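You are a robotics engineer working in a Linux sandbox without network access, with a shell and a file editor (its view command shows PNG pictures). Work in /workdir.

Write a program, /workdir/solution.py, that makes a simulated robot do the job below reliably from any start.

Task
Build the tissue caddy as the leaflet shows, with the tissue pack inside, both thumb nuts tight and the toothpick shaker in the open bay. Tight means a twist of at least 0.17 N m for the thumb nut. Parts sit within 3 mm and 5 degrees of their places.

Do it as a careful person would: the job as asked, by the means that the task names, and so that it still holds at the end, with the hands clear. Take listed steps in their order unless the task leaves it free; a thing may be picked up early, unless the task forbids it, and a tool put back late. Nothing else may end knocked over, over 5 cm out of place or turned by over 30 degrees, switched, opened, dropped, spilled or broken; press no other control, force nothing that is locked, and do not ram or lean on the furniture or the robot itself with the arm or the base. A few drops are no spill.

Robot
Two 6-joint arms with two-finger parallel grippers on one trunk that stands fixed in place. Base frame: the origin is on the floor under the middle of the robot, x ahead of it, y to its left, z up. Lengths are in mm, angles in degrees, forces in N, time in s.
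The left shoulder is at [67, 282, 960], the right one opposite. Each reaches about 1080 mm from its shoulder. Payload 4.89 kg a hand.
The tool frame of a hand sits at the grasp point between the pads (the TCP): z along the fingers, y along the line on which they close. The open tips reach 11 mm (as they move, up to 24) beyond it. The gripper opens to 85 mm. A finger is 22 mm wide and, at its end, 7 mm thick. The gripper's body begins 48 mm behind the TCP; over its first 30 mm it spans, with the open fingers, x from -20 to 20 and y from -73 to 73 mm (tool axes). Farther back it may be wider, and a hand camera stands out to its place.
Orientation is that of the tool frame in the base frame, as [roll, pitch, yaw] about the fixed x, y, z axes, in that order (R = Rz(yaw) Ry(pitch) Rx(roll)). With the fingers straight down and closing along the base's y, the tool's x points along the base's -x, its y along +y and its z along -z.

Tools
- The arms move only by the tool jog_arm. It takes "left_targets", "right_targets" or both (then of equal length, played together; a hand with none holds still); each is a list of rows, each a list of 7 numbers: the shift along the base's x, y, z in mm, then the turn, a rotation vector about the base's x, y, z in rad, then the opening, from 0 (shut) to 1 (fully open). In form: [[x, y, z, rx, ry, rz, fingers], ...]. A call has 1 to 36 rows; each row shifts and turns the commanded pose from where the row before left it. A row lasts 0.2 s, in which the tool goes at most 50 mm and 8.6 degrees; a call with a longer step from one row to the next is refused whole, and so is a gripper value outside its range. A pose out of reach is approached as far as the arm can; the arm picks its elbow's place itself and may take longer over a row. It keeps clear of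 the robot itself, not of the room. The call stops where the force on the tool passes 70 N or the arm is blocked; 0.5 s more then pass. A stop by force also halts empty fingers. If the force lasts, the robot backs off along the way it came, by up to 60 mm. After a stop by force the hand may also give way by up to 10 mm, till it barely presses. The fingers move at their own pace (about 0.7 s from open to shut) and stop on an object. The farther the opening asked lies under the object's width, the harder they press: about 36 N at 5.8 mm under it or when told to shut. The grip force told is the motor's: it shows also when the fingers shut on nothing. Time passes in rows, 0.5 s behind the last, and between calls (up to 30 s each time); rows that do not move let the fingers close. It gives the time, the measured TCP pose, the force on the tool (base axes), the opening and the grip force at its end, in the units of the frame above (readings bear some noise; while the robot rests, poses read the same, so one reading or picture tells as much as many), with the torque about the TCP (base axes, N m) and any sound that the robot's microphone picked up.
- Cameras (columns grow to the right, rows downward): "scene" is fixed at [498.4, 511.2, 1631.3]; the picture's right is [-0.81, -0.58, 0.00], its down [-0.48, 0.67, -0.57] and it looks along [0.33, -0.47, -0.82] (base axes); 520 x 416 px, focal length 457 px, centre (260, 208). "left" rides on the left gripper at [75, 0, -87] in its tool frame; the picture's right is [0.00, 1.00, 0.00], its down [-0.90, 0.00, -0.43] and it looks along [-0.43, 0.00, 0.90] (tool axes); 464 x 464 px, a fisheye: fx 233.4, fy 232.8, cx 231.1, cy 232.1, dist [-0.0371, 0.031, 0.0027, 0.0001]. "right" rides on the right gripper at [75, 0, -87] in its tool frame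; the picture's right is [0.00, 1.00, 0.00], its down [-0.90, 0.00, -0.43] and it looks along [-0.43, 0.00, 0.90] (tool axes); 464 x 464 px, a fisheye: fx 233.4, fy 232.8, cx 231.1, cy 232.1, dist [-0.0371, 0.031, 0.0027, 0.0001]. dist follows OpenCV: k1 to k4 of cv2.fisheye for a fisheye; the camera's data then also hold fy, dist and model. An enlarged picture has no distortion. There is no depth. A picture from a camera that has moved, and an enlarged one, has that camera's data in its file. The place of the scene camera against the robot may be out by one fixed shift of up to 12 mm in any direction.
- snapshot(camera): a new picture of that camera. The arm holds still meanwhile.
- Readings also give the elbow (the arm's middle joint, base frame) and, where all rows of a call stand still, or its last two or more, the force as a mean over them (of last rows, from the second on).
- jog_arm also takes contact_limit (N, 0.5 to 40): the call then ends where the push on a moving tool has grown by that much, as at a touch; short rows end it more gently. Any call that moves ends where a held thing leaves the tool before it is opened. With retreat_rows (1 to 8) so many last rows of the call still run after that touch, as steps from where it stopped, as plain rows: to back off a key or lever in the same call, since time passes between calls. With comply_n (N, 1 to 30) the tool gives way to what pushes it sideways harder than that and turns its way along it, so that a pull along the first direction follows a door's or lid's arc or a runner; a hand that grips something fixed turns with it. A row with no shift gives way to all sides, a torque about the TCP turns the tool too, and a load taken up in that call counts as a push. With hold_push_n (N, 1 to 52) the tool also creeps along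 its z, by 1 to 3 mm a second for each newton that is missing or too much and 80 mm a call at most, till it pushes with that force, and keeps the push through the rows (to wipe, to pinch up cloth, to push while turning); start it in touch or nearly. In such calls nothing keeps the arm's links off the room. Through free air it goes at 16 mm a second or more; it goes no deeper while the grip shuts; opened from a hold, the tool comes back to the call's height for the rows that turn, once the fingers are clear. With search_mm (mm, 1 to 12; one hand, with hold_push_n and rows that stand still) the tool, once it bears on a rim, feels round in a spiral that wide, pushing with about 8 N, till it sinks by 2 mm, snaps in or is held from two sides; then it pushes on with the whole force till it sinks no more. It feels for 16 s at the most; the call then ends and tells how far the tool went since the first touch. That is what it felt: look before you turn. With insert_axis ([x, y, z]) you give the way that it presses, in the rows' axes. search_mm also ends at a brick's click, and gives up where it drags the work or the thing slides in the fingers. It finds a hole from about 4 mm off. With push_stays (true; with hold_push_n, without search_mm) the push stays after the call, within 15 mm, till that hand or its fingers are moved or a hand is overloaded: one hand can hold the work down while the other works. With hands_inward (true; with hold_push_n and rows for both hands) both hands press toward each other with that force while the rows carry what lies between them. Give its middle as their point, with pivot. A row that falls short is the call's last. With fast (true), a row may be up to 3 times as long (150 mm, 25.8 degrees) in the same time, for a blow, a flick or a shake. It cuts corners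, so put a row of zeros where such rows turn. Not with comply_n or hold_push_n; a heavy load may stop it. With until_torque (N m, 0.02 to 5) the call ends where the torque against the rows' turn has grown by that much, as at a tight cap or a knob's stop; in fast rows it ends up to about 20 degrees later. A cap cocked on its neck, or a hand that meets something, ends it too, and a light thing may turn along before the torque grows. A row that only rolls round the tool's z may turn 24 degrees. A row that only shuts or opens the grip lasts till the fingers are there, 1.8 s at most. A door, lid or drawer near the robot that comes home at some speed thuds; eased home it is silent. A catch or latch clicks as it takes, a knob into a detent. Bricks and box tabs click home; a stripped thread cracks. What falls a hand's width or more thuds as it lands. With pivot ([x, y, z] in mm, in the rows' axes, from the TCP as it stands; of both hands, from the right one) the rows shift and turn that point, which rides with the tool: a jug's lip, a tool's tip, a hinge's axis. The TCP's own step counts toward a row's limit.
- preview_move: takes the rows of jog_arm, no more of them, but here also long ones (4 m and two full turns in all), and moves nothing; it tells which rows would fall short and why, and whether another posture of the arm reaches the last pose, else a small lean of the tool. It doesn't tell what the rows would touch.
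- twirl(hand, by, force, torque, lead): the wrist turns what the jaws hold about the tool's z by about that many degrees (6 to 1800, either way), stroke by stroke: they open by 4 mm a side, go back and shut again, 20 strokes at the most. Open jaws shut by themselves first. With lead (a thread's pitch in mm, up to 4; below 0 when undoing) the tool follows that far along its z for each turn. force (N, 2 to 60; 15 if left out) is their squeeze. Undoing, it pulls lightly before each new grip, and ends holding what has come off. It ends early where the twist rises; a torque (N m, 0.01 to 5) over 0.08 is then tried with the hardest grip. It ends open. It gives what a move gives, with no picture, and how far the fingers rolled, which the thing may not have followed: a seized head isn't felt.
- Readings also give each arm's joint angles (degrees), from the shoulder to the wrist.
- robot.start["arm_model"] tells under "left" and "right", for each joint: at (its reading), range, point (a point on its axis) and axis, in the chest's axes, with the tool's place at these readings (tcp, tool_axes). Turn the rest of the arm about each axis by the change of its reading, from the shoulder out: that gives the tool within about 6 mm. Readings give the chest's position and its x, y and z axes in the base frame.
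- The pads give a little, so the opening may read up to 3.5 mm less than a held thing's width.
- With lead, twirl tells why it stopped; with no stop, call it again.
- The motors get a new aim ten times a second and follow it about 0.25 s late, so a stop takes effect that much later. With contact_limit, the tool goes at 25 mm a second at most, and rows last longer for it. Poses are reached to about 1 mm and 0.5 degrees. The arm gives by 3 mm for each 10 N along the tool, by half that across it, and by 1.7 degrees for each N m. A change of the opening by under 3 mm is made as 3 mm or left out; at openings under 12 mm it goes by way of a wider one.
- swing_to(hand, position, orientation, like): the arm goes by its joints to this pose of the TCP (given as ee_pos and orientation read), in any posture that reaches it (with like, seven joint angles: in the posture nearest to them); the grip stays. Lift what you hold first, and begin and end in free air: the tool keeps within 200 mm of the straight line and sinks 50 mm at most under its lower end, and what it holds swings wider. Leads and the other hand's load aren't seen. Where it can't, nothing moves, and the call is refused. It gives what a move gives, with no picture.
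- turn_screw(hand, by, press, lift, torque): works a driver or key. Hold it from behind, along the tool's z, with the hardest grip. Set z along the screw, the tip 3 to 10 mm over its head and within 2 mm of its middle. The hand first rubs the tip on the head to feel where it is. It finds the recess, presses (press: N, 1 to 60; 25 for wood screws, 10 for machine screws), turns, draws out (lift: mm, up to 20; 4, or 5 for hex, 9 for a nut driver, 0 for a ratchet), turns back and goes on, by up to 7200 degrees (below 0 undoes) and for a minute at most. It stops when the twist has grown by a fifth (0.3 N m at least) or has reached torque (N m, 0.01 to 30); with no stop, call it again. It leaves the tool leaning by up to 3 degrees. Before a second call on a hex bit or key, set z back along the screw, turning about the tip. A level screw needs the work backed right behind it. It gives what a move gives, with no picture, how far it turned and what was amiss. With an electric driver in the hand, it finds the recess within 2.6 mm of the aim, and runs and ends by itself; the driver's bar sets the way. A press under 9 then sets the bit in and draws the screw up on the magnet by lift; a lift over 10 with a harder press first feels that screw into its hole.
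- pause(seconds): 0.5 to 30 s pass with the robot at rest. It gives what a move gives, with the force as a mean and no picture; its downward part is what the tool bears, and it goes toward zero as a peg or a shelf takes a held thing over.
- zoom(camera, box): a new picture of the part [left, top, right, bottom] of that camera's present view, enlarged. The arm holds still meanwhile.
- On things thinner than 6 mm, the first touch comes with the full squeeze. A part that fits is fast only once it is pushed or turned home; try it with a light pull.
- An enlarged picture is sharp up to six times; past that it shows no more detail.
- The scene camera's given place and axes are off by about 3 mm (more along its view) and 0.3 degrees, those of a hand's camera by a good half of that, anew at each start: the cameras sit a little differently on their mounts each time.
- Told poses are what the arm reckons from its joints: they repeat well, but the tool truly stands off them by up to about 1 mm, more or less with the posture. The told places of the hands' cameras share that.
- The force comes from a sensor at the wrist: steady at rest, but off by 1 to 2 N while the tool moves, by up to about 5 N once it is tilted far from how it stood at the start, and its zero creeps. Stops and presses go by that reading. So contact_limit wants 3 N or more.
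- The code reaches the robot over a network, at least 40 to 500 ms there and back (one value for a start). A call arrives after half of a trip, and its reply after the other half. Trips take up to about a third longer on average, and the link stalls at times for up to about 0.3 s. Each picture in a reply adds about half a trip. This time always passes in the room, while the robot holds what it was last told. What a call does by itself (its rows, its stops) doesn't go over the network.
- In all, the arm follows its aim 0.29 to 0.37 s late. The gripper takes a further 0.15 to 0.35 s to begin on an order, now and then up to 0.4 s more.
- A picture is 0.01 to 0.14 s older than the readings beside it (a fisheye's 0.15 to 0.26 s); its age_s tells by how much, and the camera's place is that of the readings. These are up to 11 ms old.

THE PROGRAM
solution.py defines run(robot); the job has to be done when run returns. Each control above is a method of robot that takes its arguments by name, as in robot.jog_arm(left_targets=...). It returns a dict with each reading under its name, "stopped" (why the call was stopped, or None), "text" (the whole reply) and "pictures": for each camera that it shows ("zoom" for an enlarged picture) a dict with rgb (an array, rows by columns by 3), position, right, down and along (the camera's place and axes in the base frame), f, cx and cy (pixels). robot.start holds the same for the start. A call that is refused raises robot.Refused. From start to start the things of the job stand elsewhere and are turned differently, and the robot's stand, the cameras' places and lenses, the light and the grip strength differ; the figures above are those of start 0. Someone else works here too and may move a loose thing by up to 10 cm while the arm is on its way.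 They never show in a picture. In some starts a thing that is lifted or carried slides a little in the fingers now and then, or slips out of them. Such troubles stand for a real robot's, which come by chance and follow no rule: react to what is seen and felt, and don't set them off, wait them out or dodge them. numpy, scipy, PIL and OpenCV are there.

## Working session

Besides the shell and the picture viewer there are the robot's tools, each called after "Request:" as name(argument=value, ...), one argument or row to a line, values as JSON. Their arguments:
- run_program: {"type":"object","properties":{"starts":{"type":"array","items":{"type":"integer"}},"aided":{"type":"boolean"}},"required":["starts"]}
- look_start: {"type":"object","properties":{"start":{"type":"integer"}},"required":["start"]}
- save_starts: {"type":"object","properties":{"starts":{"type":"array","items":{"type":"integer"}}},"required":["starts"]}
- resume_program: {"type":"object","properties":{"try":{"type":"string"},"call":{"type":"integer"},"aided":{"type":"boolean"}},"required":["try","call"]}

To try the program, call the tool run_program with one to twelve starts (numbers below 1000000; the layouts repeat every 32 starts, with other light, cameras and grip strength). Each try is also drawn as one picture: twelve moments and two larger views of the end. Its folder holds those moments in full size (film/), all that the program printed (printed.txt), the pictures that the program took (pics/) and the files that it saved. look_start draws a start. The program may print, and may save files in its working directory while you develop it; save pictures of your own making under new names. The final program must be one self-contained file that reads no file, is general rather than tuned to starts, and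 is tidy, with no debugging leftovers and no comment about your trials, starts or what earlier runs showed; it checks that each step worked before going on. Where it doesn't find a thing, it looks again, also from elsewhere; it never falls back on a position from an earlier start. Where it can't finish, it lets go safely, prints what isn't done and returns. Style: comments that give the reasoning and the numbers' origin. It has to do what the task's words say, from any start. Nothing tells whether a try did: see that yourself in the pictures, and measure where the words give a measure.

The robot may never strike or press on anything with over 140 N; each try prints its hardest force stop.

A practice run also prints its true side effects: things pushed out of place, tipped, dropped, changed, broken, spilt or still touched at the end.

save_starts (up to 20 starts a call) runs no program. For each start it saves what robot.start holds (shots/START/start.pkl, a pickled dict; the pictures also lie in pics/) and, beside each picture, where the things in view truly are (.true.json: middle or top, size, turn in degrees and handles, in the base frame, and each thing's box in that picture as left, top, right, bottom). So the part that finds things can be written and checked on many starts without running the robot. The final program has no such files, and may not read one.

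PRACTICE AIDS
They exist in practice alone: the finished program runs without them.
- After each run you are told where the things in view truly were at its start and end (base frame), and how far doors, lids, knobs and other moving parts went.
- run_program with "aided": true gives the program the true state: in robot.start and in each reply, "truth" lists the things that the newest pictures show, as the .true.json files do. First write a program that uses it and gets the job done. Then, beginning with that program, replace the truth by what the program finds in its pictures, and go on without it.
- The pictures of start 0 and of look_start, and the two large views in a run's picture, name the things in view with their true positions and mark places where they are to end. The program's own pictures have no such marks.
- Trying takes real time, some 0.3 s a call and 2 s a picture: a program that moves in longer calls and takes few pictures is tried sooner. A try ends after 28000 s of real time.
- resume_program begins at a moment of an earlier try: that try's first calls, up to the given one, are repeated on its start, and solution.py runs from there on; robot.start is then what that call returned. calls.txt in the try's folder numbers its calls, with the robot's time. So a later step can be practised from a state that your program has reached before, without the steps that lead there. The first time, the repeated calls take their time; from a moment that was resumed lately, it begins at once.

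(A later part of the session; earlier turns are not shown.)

```bash
cd /workdir; cmp solution.py tmp/final_v13.py && echo same; ls runs/059_start348; cat runs/059_start348/printed.txt; wc -l runs/059_start348/calls.txt; cut -c1-220 runs/059_start348/calls.txt | head -120
```

```text
same
calls.txt
film
film.png
pics
printed.txt
solution.py
Not done: bringing the frame within reach and all that follows it in the leaflet, because the thumb nut is lost.
337 runs/059_start348/calls.txt
1 1.7 s jog_arm
2 4.4 s jog_arm
3 4.5 s zoom
4 7.0 s jog_arm
5 9.9 s jog_arm
6 10.0 s zoom
7 16.4 s jog_arm
8 16.5 s zoom
9 20.5 s jog_arm
10 20.6 s zoom
11 22.7 s jog_arm
12 22.8 s zoom
13 26.9 s jog_arm
14 27.0 s zoom
15 31.6 s jog_arm
16 35.9 s jog_arm
17 36.0 s zoom
18 40.0 s jog_arm
19 40.0 s zoom
20 42.2 s jog_arm
21 42.3 s zoom
22 46.3 s jog_arm
23 46.4 s zoom
24 50.9 s jog_arm
25 51.0 s zoom
26 53.0 s jog_arm
27 53.1 s zoom
28 60.3 s jog_arm
29 63.6 s jog_arm
30 63.8 s zoom
31 65.3 s jog_arm
32 68.0 s jog_arm
33 70.3 s jog_arm
34 70.3 s zoom
35 72.0 s jog_arm
36 74.5 s jog_arm
37 77.4 s jog_arm
38 78.9 s jog_arm
39 80.0 s jog_arm
40 81.1 s jog_arm
41 84.3 s jog_arm
42 84.4 s zoom
43 89.2 s jog_arm
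44 89.3 s zoom
45 97.4 s jog_arm
46 97.5 s zoom
47 103.7 s jog_arm
48 103.7 s zoom
49 109.1 s jog_arm
50 109.2 s zoom
51 119.6 s jog_arm
52 119.7 s zoom
53 121.1 s jog_arm
54 124.0 s jog_arm
55 126.3 s jog_arm
56 126.4 s zoom
57 128.0 s jog_arm
58 134.9 s jog_arm
59 135.8 s jog_arm
60 138.7 s jog_arm
61 140.2 s jog_arm
62 141.3 s jog_arm
63 142.4 s jog_arm
64 145.9 s jog_arm
65 146.0 s zoom
66 150.8 s jog_arm
67 150.8 s zoom
68 158.4 s jog_arm
69 158.5 s zoom
70 164.7 s jog_arm
71 164.8 s zoom
72 169.1 s jog_arm
73 169.2 s zoom
74 179.0 s jog_arm
75 182.3 s jog_arm
76 182.4 s zoom
77 184.6 s jog_arm
78 187.3 s jog_arm
79 189.0 s jog_arm
80 189.1 s zoom
81 190.7 s jog_arm
82 193.8 s jog_arm
83 195.3 s jog_arm
84 198.1 s jog_arm
85 202.0 s jog_arm
86 202.1 s zoom
87 206.9 s jog_arm
88 207.0 s zoom
89 212.1 s jog_arm
90 212.2 s zoom
91 216.9 s jog_arm
92 217.0 s zoom
93 225.2 s jog_arm
94 225.3 s zoom
95 231.4 s jog_arm
96 231.5 s zoom
97 236.9 s jog_arm
98 237.0 s zoom
99 242.8 s jog_arm
100 246.1 s jog_arm
101 246.2 s zoom
102 250.9 s jog_arm
103 251.0 s zoom
104 262.4 s jog_arm
105 262.5 s zoom
106 265.2 s jog_arm
107 268.1 s jog_arm
108 268.2 s zoom
109 279.9 s jog_arm
110 283.1 s jog_arm
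111 283.2 s zoom
112 285.9 s jog_arm
113 289.0 s jog_arm
114 289.1 s zoom
115 300.3 s jog_arm
116 303.2 s jog_arm
117 303.3 s zoom
118 305.9 s jog_arm
119 308.8 s jog_arm
120 308.9 s zoom
```

View /workdir/runs/059_start348/film.png

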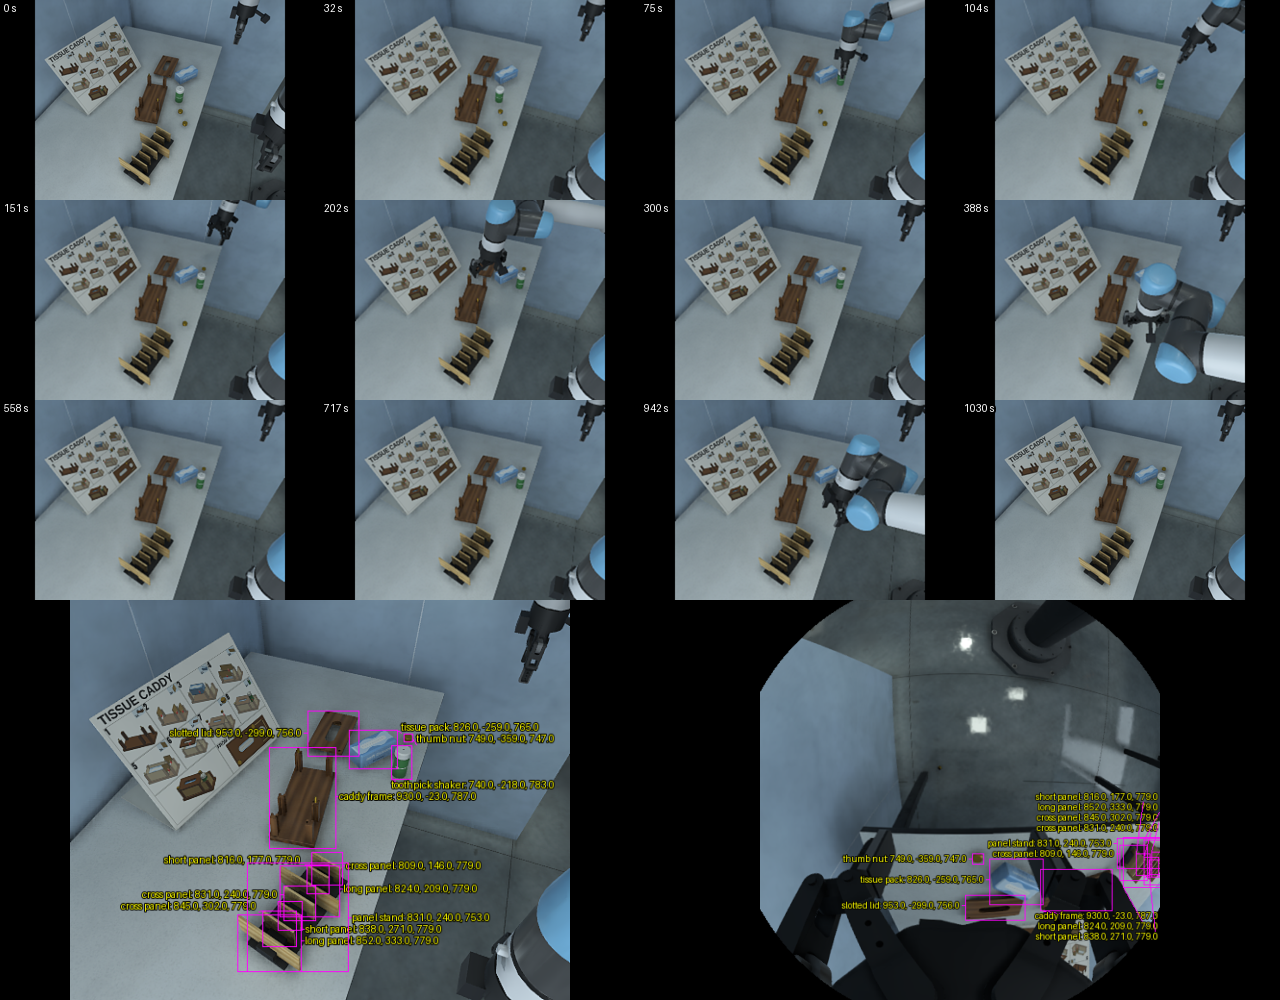

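```bash
cd /workdir; cat tmp/sheet.py; ls runs/059_start348/pics | sed -n 1,140p | tr '\n' ' '; grep -n "def set_aside" -A75 solution.py
```

```text
from PIL import Image, ImageDraw
import glob,sys
r=sys.argv[1]; lo,hi=int(sys.argv[2]),int(sys.argv[3]); W=int(sys.argv[4]) if len(sys.argv)>4 else 200
ps=[p for p in sorted(glob.glob(f'runs/{r}/pics/*zoom.png')) if lo<=int(p.split('/')[-1][:3])<=hi]
C=1600//W; im=Image.new('RGB',(W*C,W*-(-len(ps)//C)),'white'); d=ImageDraw.Draw(im)
for i,f in enumerate(ps):
    im.paste(Image.open(f).convert('RGB').resize((W,W),Image.LANCZOS),(W*(i%C),W*(i//C))); d.text((W*(i%C)+3,W*(i//C)+3),f[-12:-9],fill='yellow')
im.save('tmp/a.png')
000_left.json 000_left.png 000_right.json 000_right.png 000_scene.json 000_scene.png 003_zoom.json 003_zoom.png 007_zoom.json 007_zoom.png 010_zoom.json 010_zoom.png 012_zoom.json 012_zoom.png 015_zoom.json 015_zoom.png 017_zoom.json 017_zoom.png 021_zoom.json 021_zoom.png 024_zoom.json 024_zoom.png 026_zoom.json 026_zoom.png 029_zoom.json 029_zoom.png 031_zoom.json 031_zoom.png 034_zoom.json 034_zoom.png 038_zoom.json 038_zoom.png 043_zoom.json 043_zoom.png 053_zoom.json 053_zoom.png 056_zoom.json 056_zoom.png 059_zoom.json 059_zoom.png 062_zoom.json 062_zoom.png 064_zoom.json 064_zoom.png 068_zoom.json 068_zoom.png 073_zoom.json 073_zoom.png 084_zoom.json 084_zoom.png 087_zoom.json 087_zoom.png 089_zoom.json 089_zoom.png 092_zoom.json 092_zoom.png 094_zoom.json 094_zoom.png 098_zoom.json 098_zoom.png 103_zoom.json 103_zoom.png 110_zoom.json 110_zoom.png 112_zoom.json 112_zoom.png 114_zoom.json 114_zoom.png 117_zoom.json 117_zoom.png 119_zoom.json 119_zoom.png 122_zoom.json 122_zoom.png 124_zoom.json 124_zoom.png 128_zoom.json 128_zoom.png 130_zoom.json 130_zoom.png 133_zoom.json 133_zoom.png 136_zoom.json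 136_zoom.png 140_zoom.json 140_zoom.png 143_zoom.json 143_zoom.png 147_zoom.json 147_zoom.png 150_zoom.json 150_zoom.png 154_zoom.json 154_zoom.png 157_zoom.json 157_zoom.png 160_zoom.json 160_zoom.png 162_zoom.json 162_zoom.png 164_zoom.json 164_zoom.png 166_zoom.json 166_zoom.png 169_zoom.json 169_zoom.png 171_zoom.json 171_zoom.png 173_zoom.json 173_zoom.png 177_zoom.json 177_zoom.png 179_zoom.json 179_zoom.png 181_zoom.json 181_zoom.png 185_zoom.json 185_zoom.png 188_zoom.json 188_zoom.png 191_zoom.json 191_zoom.png 195_zoom.json 195_zoom.png 198_zoom.json 198_zoom.png 202_zoom.json 202_zoom.png 205_zoom.json 205_zoom.png 207_zoom.json 207_zoom.png 209_zoom.json 209_zoom.png 212_zoom.json 212_zoom.png 214_zoom.json 214_zoom.png 216_zoom.json 216_zoom.png 1549:    def set_aside(self, thing, keep_clear=(), suits=lambda pose: True, waiting=()):
1550-        """Moves a thing to a free, handy place on the table, after what is in the hand's way."""
1551-        def choose():
1552-            grasps = self.open_grasps(thing)
1553-            choices = (self.choose_grasp(thing, grasps, [[goal] for goal in laid_at(thing, spot) if suits(goal)])
1554-                       for spot in self.free_spots(thing, keep_clear)[::3] if grasps)
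1555-            return next(filter(None, choices), None)
1556-
1557-        for other in [] if self.open_grasps(thing) else self.small_things(thing, *waiting):
1558-            if grasps := self.open_grasps(thing, other):
1559-                hands = [(gripper(grasp.opening), thing.pose @ grasp.pose) for grasp in grasps]
1560-                self.set_aside(other, [*keep_clear, *hands], waiting=(thing, *waiting))
1561-                break
1562-        held = self.grip(thing, choose)
1563-        if held:
1564-            arm, (goal,) = held
1565-            self.lift(arm)
1566-            self.carry_to(arm, thing, goal)
1567-        elif not (self.drag(thing) or self.make_room(thing)):
1568-            raise Trouble(f"there is no way to move the {thing.name}")
1569-
1570-    def ways_out(self, thing):
1571-        """Straight ways along the table that bring a thing into the open, the best first."""
1572-        others, ways = self.solids(thing), []
1573-        gap = clearance(thing.shape, thing.pose, others)
1574-        for azimuth in range(0, 360, 15):
1575-            way = []
1576-            for length in range(10, 160, 10):
1577-                way.append(shift(*length * heading(azimuth)) @ thing.pose)
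1578-                room, middle = clearance(thing.shape, way[-1], others, 60), carry(way[-1], thing.shape.middle)
1579-                if room < min(gap - 1, 5) or middle[0] < self.edge + thing.shape.size / 2:
1580-                    break
1581-                reach = max(arm.posture(hand_pose(middle))[0] for arm in self.arms)
1582-                ways += [(room + min(reach, 30) / 2 - length / 10, way[:])] * int(room > gap + 5)
1583-        return [way for _, way in sorted(ways, key=lambda pair: -pair[0])]
1584-
1585-    def drag(self, thing):
1586-        """Slides a flat thing that no finger fits beside, with the shut fingertips pressed on its top.
1587-
1588-        Gives False if it can't: a round thing would roll, and a tall or steep one would topple."""
1589-        top = thing.middle + Z * np.ptp(thing.shape.span(thing.up)) / 2
1590-        if thing.round or top[2] > TABLE + 58 or angle_between(thing.pose[2, :3], thing.up) > 20:
1591-            return False
1592-        grasps = [Grasp(inv(thing.pose) @ leaning(top, yaw, lean, 0), 0, 0, abs(lean))
1593-                  for yaw in range(0, 360, 30) for lean in LEANS[:5]]
1594-        choices = (self.choose_grasp(thing, grasps, [way]) for way in self.ways_out(thing)[:12])
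1595-        if not (choice := next(filter(None, choices), None)):
1596-            return False
1597-        arm, grasp, way = choice
1598-        self.doubted.add(thing)
1599-        self.park(self.other(arm))
1600-        self.travel(arm, shift(z=100) @ thing.pose @ grasp.pose)
1601-        arm.set_opening(0)
1602-        arm.expect(arm.move(shift(z=15) @ thing.pose @ grasp.pose, speed=20))
1603-        self.lower(arm, 20)
1604-        arm.expect(arm.move(way[-1] @ inv(thing.pose) @ arm.pose, speed=5, hold_push_n=4))
1605-        arm.expect(arm.move(arm.drawn_in(shift(z=70) @ arm.pose), speed=15))
1606-        thing.put_at(way[-1])
1607-        self.find_again(thing)
1608-        return True
1609-
1610-    def choose_tipping(self, thing, start):
1611-        """An (arm, grasp, goal) that tips a fallen thing over on the spot, one rest nearer to upright.
1612-
1613-        The hand takes it leaning one way and lets go leaning the other way. It can lean by 53
1614-        degrees with its camera on top, and by 37 with the camera underneath."""
1615-        for up in next_ups(thing) * int(over_table(thing.shape, start) < 1):
1616-            angle, closing = angle_between(thing.up, up), unit(np.cross(thing.up, up))
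1617-            grasps = pinches(thing, [thing.up, up], closing, (0.41 * angle, 0.59 * angle))
1618-            goal = shift(z=DROP) @ laid(thing.shape, start, up, carry(start, thing.shape.middle))
1619-            if choice := self.choose_grasp(thing, grasps, [[goal]], start=start):
1620-                return choice
1621-        return None
1622-
1623-    def stand_up(self, thing):
1624-        """Tips a fallen thing till it is upright, first moving it if it has no room for that."""
```

```bash
cd /workdir; python3 tmp/sheet.py 059_start348 92 122 320; grep -n "def lift" -A45 solution.py; grep -n "def carry_to" -A45 solution.py
```

```text
1479:    def lift(self, arm):
1480-        """Slowly and straight up, so that the thing takes nothing along."""
1481-        arm.expect(arm.move(shift(z=24) @ arm.pose, speed=8))
1482-
1483-    def release(self, arm, thing, opening, carrier=None):
1484-        thing.put_at(thing.pose, carrier)
1485-        arm.set_opening(opening)
1486-        arm.expect(arm.move(shift(z=30) @ arm.pose, speed=15))
1487-
1488-    def lower(self, arm, depth, limit=4, pace=3):
1489-        """Goes straight down till something is touched; gives how far the tool went."""
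1490-        height, count = arm.pose[2, 3], math.ceil(depth / pace)
1491-        arm.jog([np.r_[0, 0, -depth / count, 0, 0, 0]] * count, contact_limit=limit)
1492-        if self.carried(arm) and not arm.holds():
1493-            raise Trouble(f"the {arm.name} hand lost what it held")
1494-        return height - arm.pose[2, 3]
1495-
1496-    def free_spots(self, thing, keep_clear=()):
1497-        """Places on the table where a thing has room around it and both hands can't miss it."""
1498-        solids = self.solids(thing) + list(keep_clear)
1499-        others = np.concatenate([carry(pose, shape.skin)[:, :2] for shape, pose in solids])
1500-        radius, spots = np.linalg.norm((thing.points() - thing.middle)[:, :2], axis=1).max(), []
1501-        across = np.clip(self.ends + [radius + 60, -radius - 25], -480, 480)  # a hand can't lean toward the wall
1502-        for spot in table_grid((self.edge + radius + 25, 860), across, TABLE, 20).reshape(-1, 3):
1503-            room = np.linalg.norm(others - spot[:2], axis=1).min() - radius
1504-            inside = any(shape.gap(pose, spot + Z * 14) < 0 for shape, pose in solids)
1505-            if room > 25 and not inside and max(arm.posture(hand_pose(spot + Z * 100))[0] for arm in self.arms) > 40:
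1506-                spots.append((np.linalg.norm(spot[:2] - thing.pose[:2, 3]) + 8 * max(0, 60 - room), spot))
1507-        return [spot for _, spot in sorted(spots, key=lambda pair: pair[0])]
1508-
1509-    def set_down(self, arm, thing, goal):
1510-        """Lowers a held thing that is near its goal onto the table, and sees where it has come to rest."""
1511-        arm.expect(arm.move(shift(z=SLIDE + 4) @ goal @ inv(thing.local), speed=20))
1512-        self.lower(arm, SLIDE + 7)
1513-        self.release(arm, thing, arm.grasp.opening)
1514-        thing.put_at(goal)
1515-        arm.expect(arm.move(arm.drawn_in(arm.pose @ shift(z=-60))))
1516-        self.find_again(thing)
1517-
1518-    def carry_to(self, arm, thing, goal):
1519-        """Takes a held thing to its goal: straight where the way is free, else over the other things."""
1520-        self.park(self.other(arm))
1521-        end = shift(z=SLIDE + 4) @ goal @ inv(thing.local)
1522-        if not all(clearance(thing.shape, pose @ thing.local, self.solids(thing)) > 12
1523-                   and self.room_for_hand(pose, arm.width, thing) > 12 for pose in arm.between(arm.pose, end, 15, 8)):
1524-            self.travel(arm, end)
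1518:    def carry_to(self, arm, thing, goal):
1519-        """Takes a held thing to its goal: straight where the way is free, else over the other things."""
1520-        self.park(self.other(arm))
1521-        end = shift(z=SLIDE + 4) @ goal @ inv(thing.local)
1522-        if not all(clearance(thing.shape, pose @ thing.local, self.solids(thing)) > 12
1523-                   and self.room_for_hand(pose, arm.width, thing) > 12 for pose in arm.between(arm.pose, end, 15, 8)):
1524-            self.travel(arm, end)
1525-        self.set_down(arm, thing, goal)
1526-
1527-    def put_away(self, arm, thing):
1528-        """Frees a hand: what it holds goes to the nearest free place that it can get to."""
1529-        for spot in self.free_spots(thing):
1530-            for goal in laid_at(thing, spot):
1531-                pose = shift(z=DROP) @ goal @ inv(thing.local)
1532-                if (arm.reaches(pose) and arm.reaches(shift(z=70) @ pose)
1533-                        and self.room_for_hand(pose, arm.grasp.opening, thing) > 5):
1534-                    return self.carry_to(arm, thing, goal)
1535-        raise Trouble(f"there is no place to put the {thing.name} down")
1536-
1537-    def small_things(self, *skipped):
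1538-        """The loose things that can be lifted out of the way."""
1539-        return [thing for thing in (*self.nuts, self.shaker, self.pack)
1540-                if thing.carrier is None and thing not in skipped]
1541-
1542-    def open_grasps(self, thing, *ignored):
1543-        """The grasps to move a thing by for which a hand has both reach and room."""
1544-        poses = {grasp: thing.pose @ grasp.pose for grasp in carrying_grasps(thing)}
1545-        return [grasp for grasp, pose in poses.items()
1546-                if any(arm.reaches(pose, 12) and arm.reaches(shift(z=70) @ pose) for arm in self.arms)
1547-                and all(self.room_for_hand(pose, gap, thing, *ignored) > 1 for gap in (grasp.opening, grasp.width))]
1548-
1549-    def set_aside(self, thing, keep_clear=(), suits=lambda pose: True, waiting=()):
1550-        """Moves a thing to a free, handy place on the table, after what is in the hand's way."""
1551-        def choose():
1552-            grasps = self.open_grasps(thing)
1553-            choices = (self.choose_grasp(thing, grasps, [[goal] for goal in laid_at(thing, spot) if suits(goal)])
1554-                       for spot in self.free_spots(thing, keep_clear)[::3] if grasps)
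1555-            return next(filter(None, choices), None)
1556-
1557-        for other in [] if self.open_grasps(thing) else self.small_things(thing, *waiting):
1558-            if grasps := self.open_grasps(thing, other):
1559-                hands = [(gripper(grasp.opening), thing.pose @ grasp.pose) for grasp in grasps]
1560-                self.set_aside(other, [*keep_clear, *hands], waiting=(thing, *waiting))
1561-                break
1562-        held = self.grip(thing, choose)
1563-        if held:
```

View /workdir/tmp/a.png

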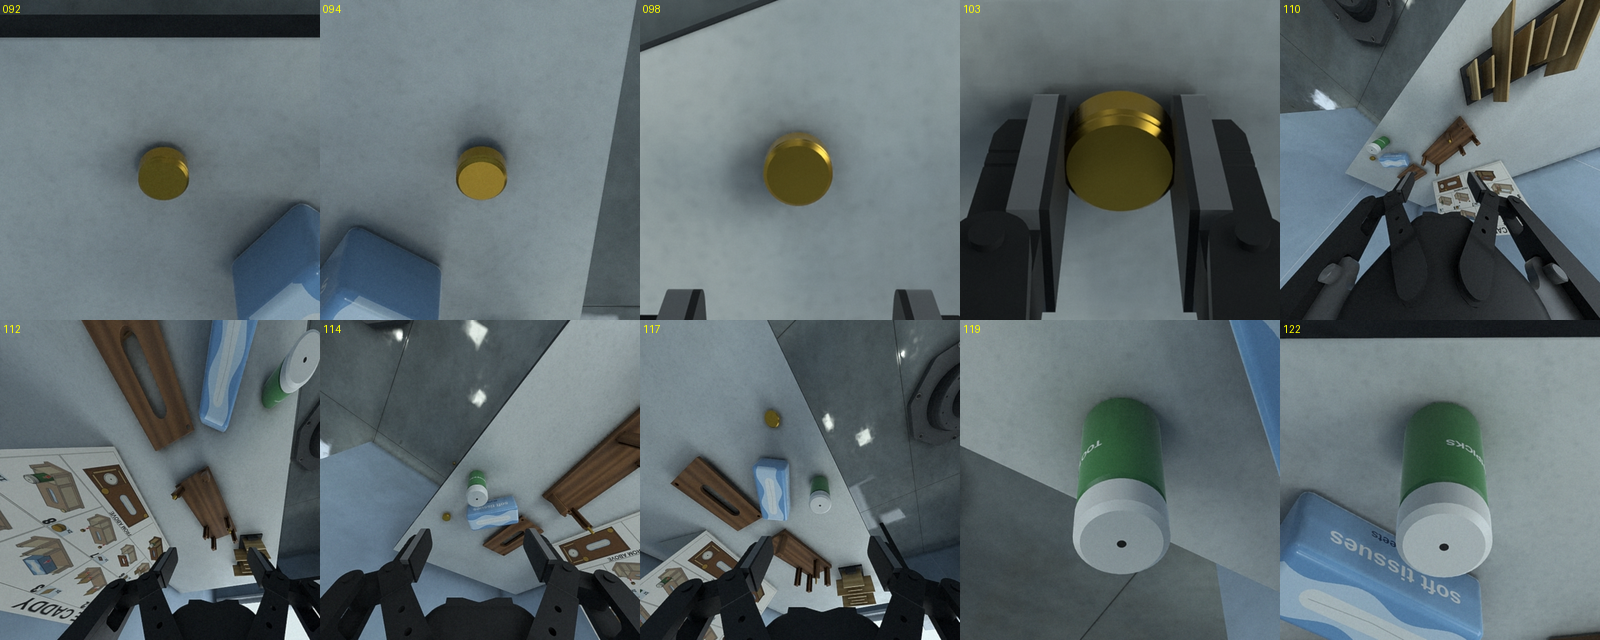

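```bash
cd /workdir; wc -l src/*.py; cat runs/059_start348/pics/103_zoom.json; echo; cat runs/059_start348/pics/110_zoom.json; echo; grep -n "def travel" -B2 -A62 solution.py
```

```text
   223 src/a_geometry.py
    79 src/b_parts.py
   357 src/c_vision.py
   206 src/d_arm.py
   401 src/e_bench.py
   519 src/f_handling.py
   303 src/g_build.py
    10 src/z_run.py
  2098 total
{"position": [673.4, 69.6, 853.1], "right": [0.3431, 0.9393, -0.0027], "down": [0.8492, -0.309, 0.4281], "along": [0.4013, -0.1493, -0.9038], "f": 899.2, "cx": 232.3, "cy": 48.7, "age_s": 0.215}
{"position": [782.0, 56.3, 1056.7], "right": [0.6194, 0.7851, -0.0004], "down": [0.6147, -0.4847, 0.6223], "along": [0.4883, -0.3857, -0.7828], "f": 108.2, "cx": 231.8, "cy": 231.8, "age_s": 0.19}
1058-        return arm.photograph(points, [self.other(arm).solid()], margin)
1059-
1060:    def travel(self, arm, goal, rest=1):
1061-        """Goes to a pose by way of a height at which hand and load clear every thing."""
1062-        start, loads = arm.pose, self.carried(arm)
1063-        below = np.concatenate([gripper(arm.width).corners] + [
1064-            carry(shift(z=SLIDE) @ load.local, load.shape.corners) for load in loads])
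1065-        hang = max(-(below @ pose[2, :3]).min() for pose in (start, goal))
1066-        tops = [carry(pose, shape.corners)[:, 2].max() for shape, pose in self.solids(self.leaflet, *loads)
1067-                if over_table(shape, pose) < 60]
1068-        height = max([TABLE + FLOOR + SHAKER_HEIGHT] + tops) + (5 if loads else 12) + hang
1069-        vias = [shift(z=height - pose[2, 3]) @ pose for pose in (start, goal) if pose[2, 3] < height - 1]
1070-        # A thing that can roll would go a long way if it fell at speed.
1071-        arm.expect(arm.move(*vias, goal, speed=24 if any(load.round for load in loads) else 42, rest=rest))
1072-
1073-    def park(self, arm):
1074-        """Out of the other arm's way: short of the table, unless there is a load that could drop."""
1075-        goal = hand_pose((self.edge + 110, arm.side * 420, 980) if self.carried(arm) else (520, arm.side * 400, 1000))
1076-        if distance(arm.pose, goal) > 5:
1077-            self.travel(arm, goal, rest=0)
1078-
1079-    def view(self, arm, pose, points):
1080-        """A picture of some points from an empty hand, taken as near to a pose as it gets."""
1081-        if arm.pose[2, 3] > TABLE + 170:  # lower down, opening fingers could touch something
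1082-            arm.opening = 85
1083-        self.travel(arm, arm.drawn_in(pose), rest=2)
1084-        return self.photograph(arm, points)
1085-
1086-    def overview(self, attempt):
1087-        """A picture of each half of the table; later attempts look from other places."""
1088-        x, y, lean = ((755, 210, 7), (690, 110, 18), (800, 330, 5), (800, 110, 0))[attempt]
1089-        return [self.view(self.viewer((x, side * y)), hand_pose((x, side * y, 1110), 0, -Y * lean),
1090-                          [(i, side * j, TABLE) for i in (570, 1060) for j in (-90, 510)]) for side in (1, -1)]
1091-
1092-    def look_around(self, point, reach):
1093-        """Pictures from two sides of all that lies within some reach of a point on the table."""
1094-        arm, point = self.viewer(point), np.r_[point[:2], TABLE + 30]
1095-        corners = [point + (i, j, 0) for i in (-reach, reach) for j in (-reach, reach)]
1096-        bearing = arm.posture(hand_pose(point))[2]
1097-        return [self.view(arm, view_pose(point, bearing + 180 + side, 62, 200 + reach / 2), corners)
1098-                for side in (-55, 55)]
1099-
1100-    def over_frame(self, pose):
1101-        return FRAME.gap(self.frame.pose, np.r_[pose[:2, 3], TABLE + FLOOR / 2]) < 0
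1102-
1103-    def search(self, thing, pictures, fallen=True):
1104-        """Looks for a thing at rest, away from where the others are known to be."""
1105-        contents, shape = self.carried(thing), fallen and thing.body or thing.shape
1106-        others = self.solids(thing, self.stand, *contents)
1107-        if contents:
1108-            shape = Shape(shape.pieces + [Piece(carry(part.local, piece.corners)) for part in contents
1109-                                          for piece in part.shape.pieces])
1110-        rests = [rest for level in thing.levels[:None if fallen else 1] for rest in thing.rests(level, fallen)]
1111-        sighted = sightings(shape, rests, pictures, others, ((self.edge + 4, 1120), self.ends + [6, -6]))
1112-        if fallen and thing.flat and self.recognise(thing, pictures, *[pose for _, pose in sighted]):  # if tilted, too
1113-            return True
1114-        for fit in locate(shape, sighted, pictures, others):
1115-            # It can't be inside another thing, and only the caddy can hold it up.
1116-            if clearance(thing.shape, fit.pose, others) > -6 and (
1117-                    over_table(thing.shape, fit.pose) < thing.levels[0] + 4 or self.over_frame(fit.pose)):
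1118-                thing.carrier = None
1119-                thing.seen_at(fit.pose)
1120-                return True
1121-        return False
1122-
```

```bash
cd /workdir; sed -n 1,140p solution.py
```

```text
"""Builds the tissue caddy that the leaflet shows.

The leaflet's order is: three cross panels into the frame's grooves, the tissue pack, two long and
two short panels, the lid, both thumb nuts, and the shaker into the open bay.

Things are found by colour and measured by fitting their known shapes to the hand cameras' pictures.
The frame is first slid to where both hands reach it. Each part is then measured over its seat by
both hands, lowered till it touches, and looked at once more. After any mishap the hands get clear,
what may have moved or fallen is looked for, and the step is tried again.
"""
import dataclasses
import functools
import math
import re

import cv2
import numpy as np
from scipy.ndimage import gaussian_filter, gaussian_filter1d, map_coordinates
from scipy.optimize import least_squares
from scipy.sparse import csr_matrix
from scipy.sparse.csgraph import dijkstra
from scipy.spatial import ConvexHull
from scipy.spatial.transform import Rotation

# --------------------------------------------------------------------------------------------
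# Poses are 4 x 4 matrices; lengths are in mm and angles in degrees.
# --------------------------------------------------------------------------------------------

X, Y, Z = np.eye(3)
inv = np.linalg.inv


class Trouble(Exception):
    """A step didn't work; the text says which."""


def unit(v):
    return v / np.maximum(np.linalg.norm(v, axis=-1, keepdims=True), 1e-12)


def dots(a, b):
    return (a * b).sum(-1)


def wrap(angle):
    return (angle + 180) % 360 - 180


def shift(x=0.0, y=0.0, z=0.0):
    pose = np.eye(4)
    pose[:3, 3] = x, y, z
    return pose


def turn(vector):
    """The turn about a vector, by its length."""
    pose = np.eye(4)
    pose[:3, :3] = cv2.Rodrigues(np.radians(np.asarray(vector, float)))[0]
    return pose


def place(x, y, z, yaw=0.0):
    return shift(x, y, z) @ turn(Z * yaw)


def nudge(step):
    """The pose of six numbers: a shift and a turn vector."""
    return shift(*step[:3]) @ turn(step[3:])


def steps_of(pose):
    """The six numbers of a pose, as nudge takes them."""
    return np.r_[pose[:3, 3], Rotation.from_matrix(pose[:3, :3]).as_rotvec(degrees=True)]


def carry(pose, points):
    return np.asarray(points, float) @ pose[:3, :3].T + pose[:3, 3]


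def yaw_of(pose):
    return math.degrees(math.atan2(pose[1, 0], pose[0, 0]))


def level_place(pose):
    return np.r_[pose[:2, 3], yaw_of(pose)]


def either_way(pose):
    return [pose, pose @ turn(Z * 180)]


def any_way(pose):
    return [pose @ turn(Z * yaw) for yaw in range(0, 360, 30)]


def heading(yaw):
    return turn(Z * yaw)[:3, 0]


def angle_between(a, b):
    return math.degrees(math.acos(np.clip(unit(a) @ unit(b), -1, 1)))


def aligning(a, b):
    """The least turn that takes one direction to another."""
    return turn(unit(np.cross(a, b)) * angle_between(a, b))


def distance(a, b):
    return float(np.linalg.norm(a[:3, 3] - b[:3, 3]))


DOWN = turn(Y * 180)  # fingers straight down, closing along y, the camera on the -x side


def hand_pose(position, yaw=0.0, lean=(0.0, 0.0, 0.0)):
    """Fingers down, turned by yaw and then leaned by a level turn vector."""
    return shift(*position) @ turn(lean) @ turn(Z * yaw) @ DOWN


def yaw_and_lean(pose):
    """Undoes hand_pose."""
    axis = np.cross(-Z, pose[:3, 2])
    lean = unit(axis) * angle_between(-Z, pose[:3, 2])
    return yaw_of(turn(-lean) @ pose @ DOWN), lean


class Piece:
    """A convex solid: the hull of some corners, swollen by a rounding radius."""

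    def __init__(self, corners, colour=None, radius=0.0):
        self.corners, self.colour, self.radius = np.asarray(corners, float), colour, radius
        self.hull = ConvexHull(self.corners)
        self.planes = np.unique(self.hull.equations.round(5), axis=0) - [0, 0, 0, radius]

    def edge_samples(self, pitch):
        """Points on the edges, each with the edge's direction and its two faces' normals."""
        normals, samples = self.hull.equations[:, :3], []
        for face, others in enumerate(self.hull.neighbors):
            for k, other in enumerate(others):
```

```bash
cd /workdir; ls runs | wc -l; grep -l "Not done" runs/*/printed.txt | while read f; do echo "$(dirname $f | cut -d/ -f2): $(grep 'Not done' $f | cut -c1-170)"; done | tail -60; cat dev/sum2.sh; cat dev/trace.py
```

```text
285
049_start314: Not done: the thumb nuts and all that follows it in the leaflet, because there is no way to move the thumb nut.
054_start339: Not done: the shaker and all that follows it in the leaflet, because the shaker is lost.
054_start343: Not done: the lid and all that follows it in the leaflet, because the lid can't be gripped.
059_start348: Not done: bringing the frame within reach and all that follows it in the leaflet, because the thumb nut is lost.
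#!/bin/sh
for d in /workdir/runs/$1_start*; do echo "== $(basename $d) $(grep END $d/trace.txt)"; grep "INJECTED\|trying again\|Not done\|Error\|!! truth\|   found (\|\] stand_up\|\] set_aside\|\] drag\|\] make_room" $d/trace.txt | grep -v "was stopped: the held" | awk '/INJECTED/{on=1;n=0} on' | awk '/find_again frame/{next} /^   found/{next} /INJECTED/{n=0} /!! truth/{if(n++>0)next} /stand_up/{next} {print}' | uniq | cut -c1-${2:-110} | head -${3:-24}; done
import pickle, time, traceback
np.set_printoptions(precision=2, suppress=True, linewidth=190)
_tf=[]
def print(*a,file=None):
    if not _tf: _tf.append(open('trace.txt','w'))
    _tf[0].write(' '.join(map(str,a))+'\n'); _tf[0].flush()
def _ti(self,t): Exception.__init__(self,t); print('trying again:',t)
Trouble.__init__=_ti
PICS=[]; LINK=[None]; TRUTH={}
def sp(T): return "None" if T is None else f"({T[0,3]:.2f},{T[1,3]:.2f},{T[2,3]:.2f}) yaw {yaw_of(T):.2f} tilt {angle_between(T[:3,2],Z):.2f}"
def tnow(): return f"[{LINK[0].n} {LINK[0].state['t']:.0f}s]"
REPLIES=[]; REPLAY=[]
def dump(): pickle.dump(PICS,open('log.pkl','wb')); pickle.dump(REPLIES,open('replies.pkl','wb'))
def show(a,tag=''):
    L=a.link.state; h=a.name
    print(f"  {tnow()} {tag} {h}",L[h+'_ee_pos'],L[h+'_orientation'],'F',L[h+'_contact_force'],'T',L[h+'_torque'],'w',L[h+'_gripper_width'],L[h+'_gripper_force'])
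def note(r): return ' | '.join(l for l in r['text'].split('\n') if l.strip() and not l.startswith(('left_','right_','chest','t:','left joints','right joints')))
_call=Link.call
def call(self,name,**k):
    LINK[0]=self; self.n=getattr(self,'n',0)+1
    if REPLAY:
        nm,r=REPLAY.pop(0)
        if nm!=name: raise RuntimeError(f'replay out of step at {self.n}: {name} for {nm}')
        self.state.update(r)
        if not REPLAY: print('---- live ----')
    else: r=_call(self,name,**k)
    REPLIES.append((name,r))
    if name=='zoom' and r.get('truth') and JOB[0]: compare(r['truth'])
    if name!='zoom':
        t=note(r)
        if r.get('stopped') or name!='jog_arm' or 'sound' in t.lower() or 'short' in t.lower(): print('   ',tnow(),name,'>>',t.replace('the force on the tool changed by as much as was asked; the commanded pose now lies on the row\'s line, as far along as the tool got','TOUCH')[:330])
    return r
Link.call=call
NAMES={'caddy frame':'frame','slotted lid':'lid','toothpick shaker':'shaker','panel stand':'rack'}; SAID={}
def compare(truth):
    for t in truth:
        TRUTH[t['name'],tuple(t['centre'])]=t
        n=NAMES.get(t['name'],t['name']); c=np.array(t['centre']); mine=[x for x in JOB[0].things() if x.name==n and x.local is not None and n!='leaflet']
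        if not mine: continue
        x=min(mine,key=lambda x:np.linalg.norm(carry(x.pose,x.shape.middle)-c)); d=c-carry(x.pose,x.shape.middle)
        if n in('rack','frame'): d[2]=0
        if x.carrier is JOB[0].frame and np.linalg.norm(d)<7: continue
        dy=(t['yaw']-yaw_of(x.pose)+45)%90-45 if len(x.yaws)>1 else 0
        if (np.linalg.norm(d)>5 or abs(dy)>3 or abs(t.get('tilt',0)-angle_between(x.pose[:3,2],Z))>4) and (n,*c) not in SAID:
            SAID[(n,*c)]=1; print('      !! truth',n,c,'yaw',t['yaw'],'tilt',t.get('tilt'),'off',d,f'{dy:.0f}')
_ph=Arm.photograph
def ph(self,*a,**k):
    p=_ph(self,*a,**k); p.id=len(PICS)
    PICS.append(dict(rgb=p.rgb,f=p.f,centre=p.centre,told=p.told,pose=p.pose,white=self.white,hand=self.pose,w=self.width,arm=self.name,call=self.link.n,truth=self.link.state.get('truth'),
        things=[(t.name,t.pose) for t in JOB[0].things() if t.local is not None] if JOB[0] else []))
    return p
Arm.photograph=ph
key=lambda s:s.colour.replace(' ','')+f'{s.size:.0f}'+'c'*(len(s.pieces)>10)
JOB=[None]; QUIET=[0]
_fit=fit_outlines
def fit_outlines(fits,pictures,*a,**k):
    G=[f.pose for f in fits]; r=_fit(fits,pictures,*a,**k)
    if not QUIET[0]:
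        for f,g in zip(fits,G): print(f"      fit {f.shape.colour}{f.shape.size:.0f} p{[p.id for p in pictures]} {f.share:.2f} n{f.count} d",steps_of(inv(f.axes)@f.pose@inv(f.local)),steps_of(r) if k.get('shaky') and f is fits[0] else '')
        for p in pictures: PICS[p.id]['fits']=[(key(f.shape),f.pose) for f in fits]; PICS[p.id]['pose2']=p.pose
    return r
_loc=locate
def locate(shape,rests,pictures,*a,**k):
    QUIET[0]=1; F=_loc(shape,rests,pictures,*a,**k); QUIET[0]=0
    print(f"      locate {shape.colour}{shape.size:.0f} p{[p.id for p in pictures]}",[f"{f.pose[0,3]:.0f},{f.pose[1,3]:.0f},{f.pose[2,3]:.0f},{yaw_of(f.pose):.0f} {f.share:.2f}" for f in F[:3]]); return F
def wrapm(cls,name,post=None):
    if not hasattr(cls,name): return
    f=getattr(cls,name)
    def g(self,*a,**k):
        d=' '.join(getattr(x,'name','') or (f'{x:.1f}' if isinstance(x,(int,float)) else '') for x in a)
        if LINK[0] and not post: print(tnow(),name,d)
        r=f(self,*a,**k)
        if post: post(self,a,r,d)
        return r
    setattr(cls,name,g)
_best=best_fit
def best_fit(shape,guesses,loose,pictures,*a,**k):
    q=QUIET[0]; QUIET[0]=1; f=_best(shape,guesses,loose,pictures,*a,**k); QUIET[0]=q
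    if not q:
        print(f"      best {shape.colour}{shape.size:.0f} p{[p.id for p in pictures]} {f.share:.2f} n{f.count} d",steps_of(inv(f.axes)@f.pose@inv(guesses[len(guesses)//2 if len(guesses)>5 else 0])@f.axes))
        for p in pictures: PICS[p.id]['fits']=[(key(shape),f.pose)]
    return f
_rec=Builder.recover
def rec(self,*a,**k):
    import sys
    return _rec(self,*a,**k)
_per=Builder.persist
def per(self,step,*a):
    def st(*a):
        try: return step(*a)
        except Trouble: raise
        except Exception: print('Error',traceback.format_exc()[-900:]); raise
    return _per(self,st,*a)
Builder.persist=per
wrapm(Builder,'calibrate',lambda s,a,r,d:print('   mount',steps_of(s.arms[0].mount),steps_of(s.arms[1].mount),sp(s.frame.pose)))
wrapm(Builder,'put_in',lambda s,a,r,d:print('   MISFIT',a[1].name,steps_of(shift(*-a[1].shape.middle)@inv(s.frame.pose@a[1].seat)@a[1].pose@shift(*a[1].shape.middle))[[0,1,5]]))
_ex=Arm.jog
def jog(self,rows,**k):
    r=_ex(self,rows,**k)
    if len(rows)==8 and rows[0][2]==1.2: show(self,'PULL')
    return r
Arm.jog=jog
wrapm(Builder,'find_again',lambda s,a,r,d:print('   found',sp(a[0].pose)))
for n in 'survey read_rack calibrate find_again set_aside put_away bring_frame fit fit_nut recover tighten press_home stand_up hand_over drag make_room'.split(): wrapm(Builder,n)
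wrapm(Handler,'lower',lambda s,a,r,d:show(a[0],f'lower {d} -> {r:.1f}'))
wrapm(Arm,'set_opening',lambda s,a,r,d:show(s,f'opening {d}'))
wrapm(Arm,'settle',lambda s,a,r,d:print('  ',tnow(),'settled',steps_of(shift(*-a[2])@inv(a[0])@s.pose@shift(*a[2]))))
wrapm(Builder,'measure',lambda s,a,r,d:a[1].carrier is a[0] and print('   in hand',steps_of(a[1].local@DOWN if a[1].local[0,0]<0 else a[1].local@turn(X*180)),'frame',sp(s.frame.pose)))
wrapm(Arm,'glide',lambda s,a,r,d:show(s,'glide'))
wrapm(Handler,'choose_grasp',lambda s,a,r,d:r and not QUIET[0] and print('   grasp',d,r[0].name,(a[0].pose@r[1].pose)[:3,3],yaw_and_lean(a[0].pose@r[1].pose),'goal',sp(r[2][-1])))
_init=Bench.__init__
def init(self,robot): _init(self,robot); JOB[0]=self; LINK[0]=self.link; self.link.n=0
Bench.__init__=init
_run=run
def run(robot):
    t0=time.process_time()
    if robot.start['t']>0 and not open('/workdir/tmp/resume.txt').read().strip():
        first=pickle.load(open('/workdir/runs/050_start26/replies.pkl','rb'))[0][1]
        class R:
            start={**first,**{k:v for k,v in robot.start.items() if k!='pictures'}}
            def __getattr__(s,name,robot=robot): return getattr(robot,name)
        robot=R()
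    elif robot.start['t']>0:
        import glob
        old=pickle.load(open(glob.glob('/workdir/runs/'+open('/workdir/tmp/resume.txt').read().strip()+'*/replies.pkl')[0],'rb'))
        n=min(range(len(old)),key=lambda k:abs(old[k][1].get('t',-1e9)-robot.start['t']))
        REPLAY.extend(old[1:n+1])
        class R:
            start=old[0][1]
            def __getattr__(s,name,robot=robot): return getattr(robot,name)
        robot=R()
    REPLIES.append(('start',robot.start))
    try: _run(robot)
    except Exception: print(traceback.format_exc()[-700:])
    print('END',tnow(),len(PICS),'pictures, cpu',round(time.process_time()-t0)); dump()
def quiet(cls,name,post):
    f=getattr(cls,name)
    def g(self,*a,**k):
        q=QUIET[0]; QUIET[0]=1
        try: r=f(self,*a,**k)
        finally: QUIET[0]=q
        if not q: post(self,a,r)
        return r
    setattr(cls,name,g)
quiet(Builder,'examine',lambda s,a,r:print('   examined',r,sp(a[0].pose),'p',len(PICS)-3))
quiet(Builder,'choose_tipping',lambda s,a,r:r and a[1] is a[0].local and print('   tipping',r[0].name,yaw_and_lean(a[0].pose@r[1].pose),'to',sp(r[2][-1])))
# injected slips: DROPS maps a thing's name to the travel calls' (count, share of rows)
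DROPS={}
_tr=Bench.travel
def travel(self,arm,goal,rest=1):
    load=self.carried(arm); plan=load and DROPS.get(load[0].name)
    if plan and np.linalg.norm((goal-arm.pose)[:2,3])>25:
        share=plan.pop(0)
        if share is not None:
            oj=arm.jog
            def cut(rows,**k):
                del arm.jog
                n=max(1,int(len(rows)*share)); keep=arm.opening; op=min(85,arm.width+16)
                R=[[*map(float,r),(keep if i<max(0,n-2) else op)/85 if keep>0 or i>=max(0,n-2) else 0.0] for i,r in enumerate(rows[:n+2][:36])]
                arm.link.call('jog_arm',**{arm.name+'_targets':R}); arm.link.call('pause',seconds=1); arm.set_opening(keep)
                print('INJECTED drop of',load[0].name,f'{share:.2f}',arm.pose[:3,3]); return 'the held thing left the tool'
            arm.jog=cut
    return _tr(self,arm,goal,rest)
Bench.travel=travel
```

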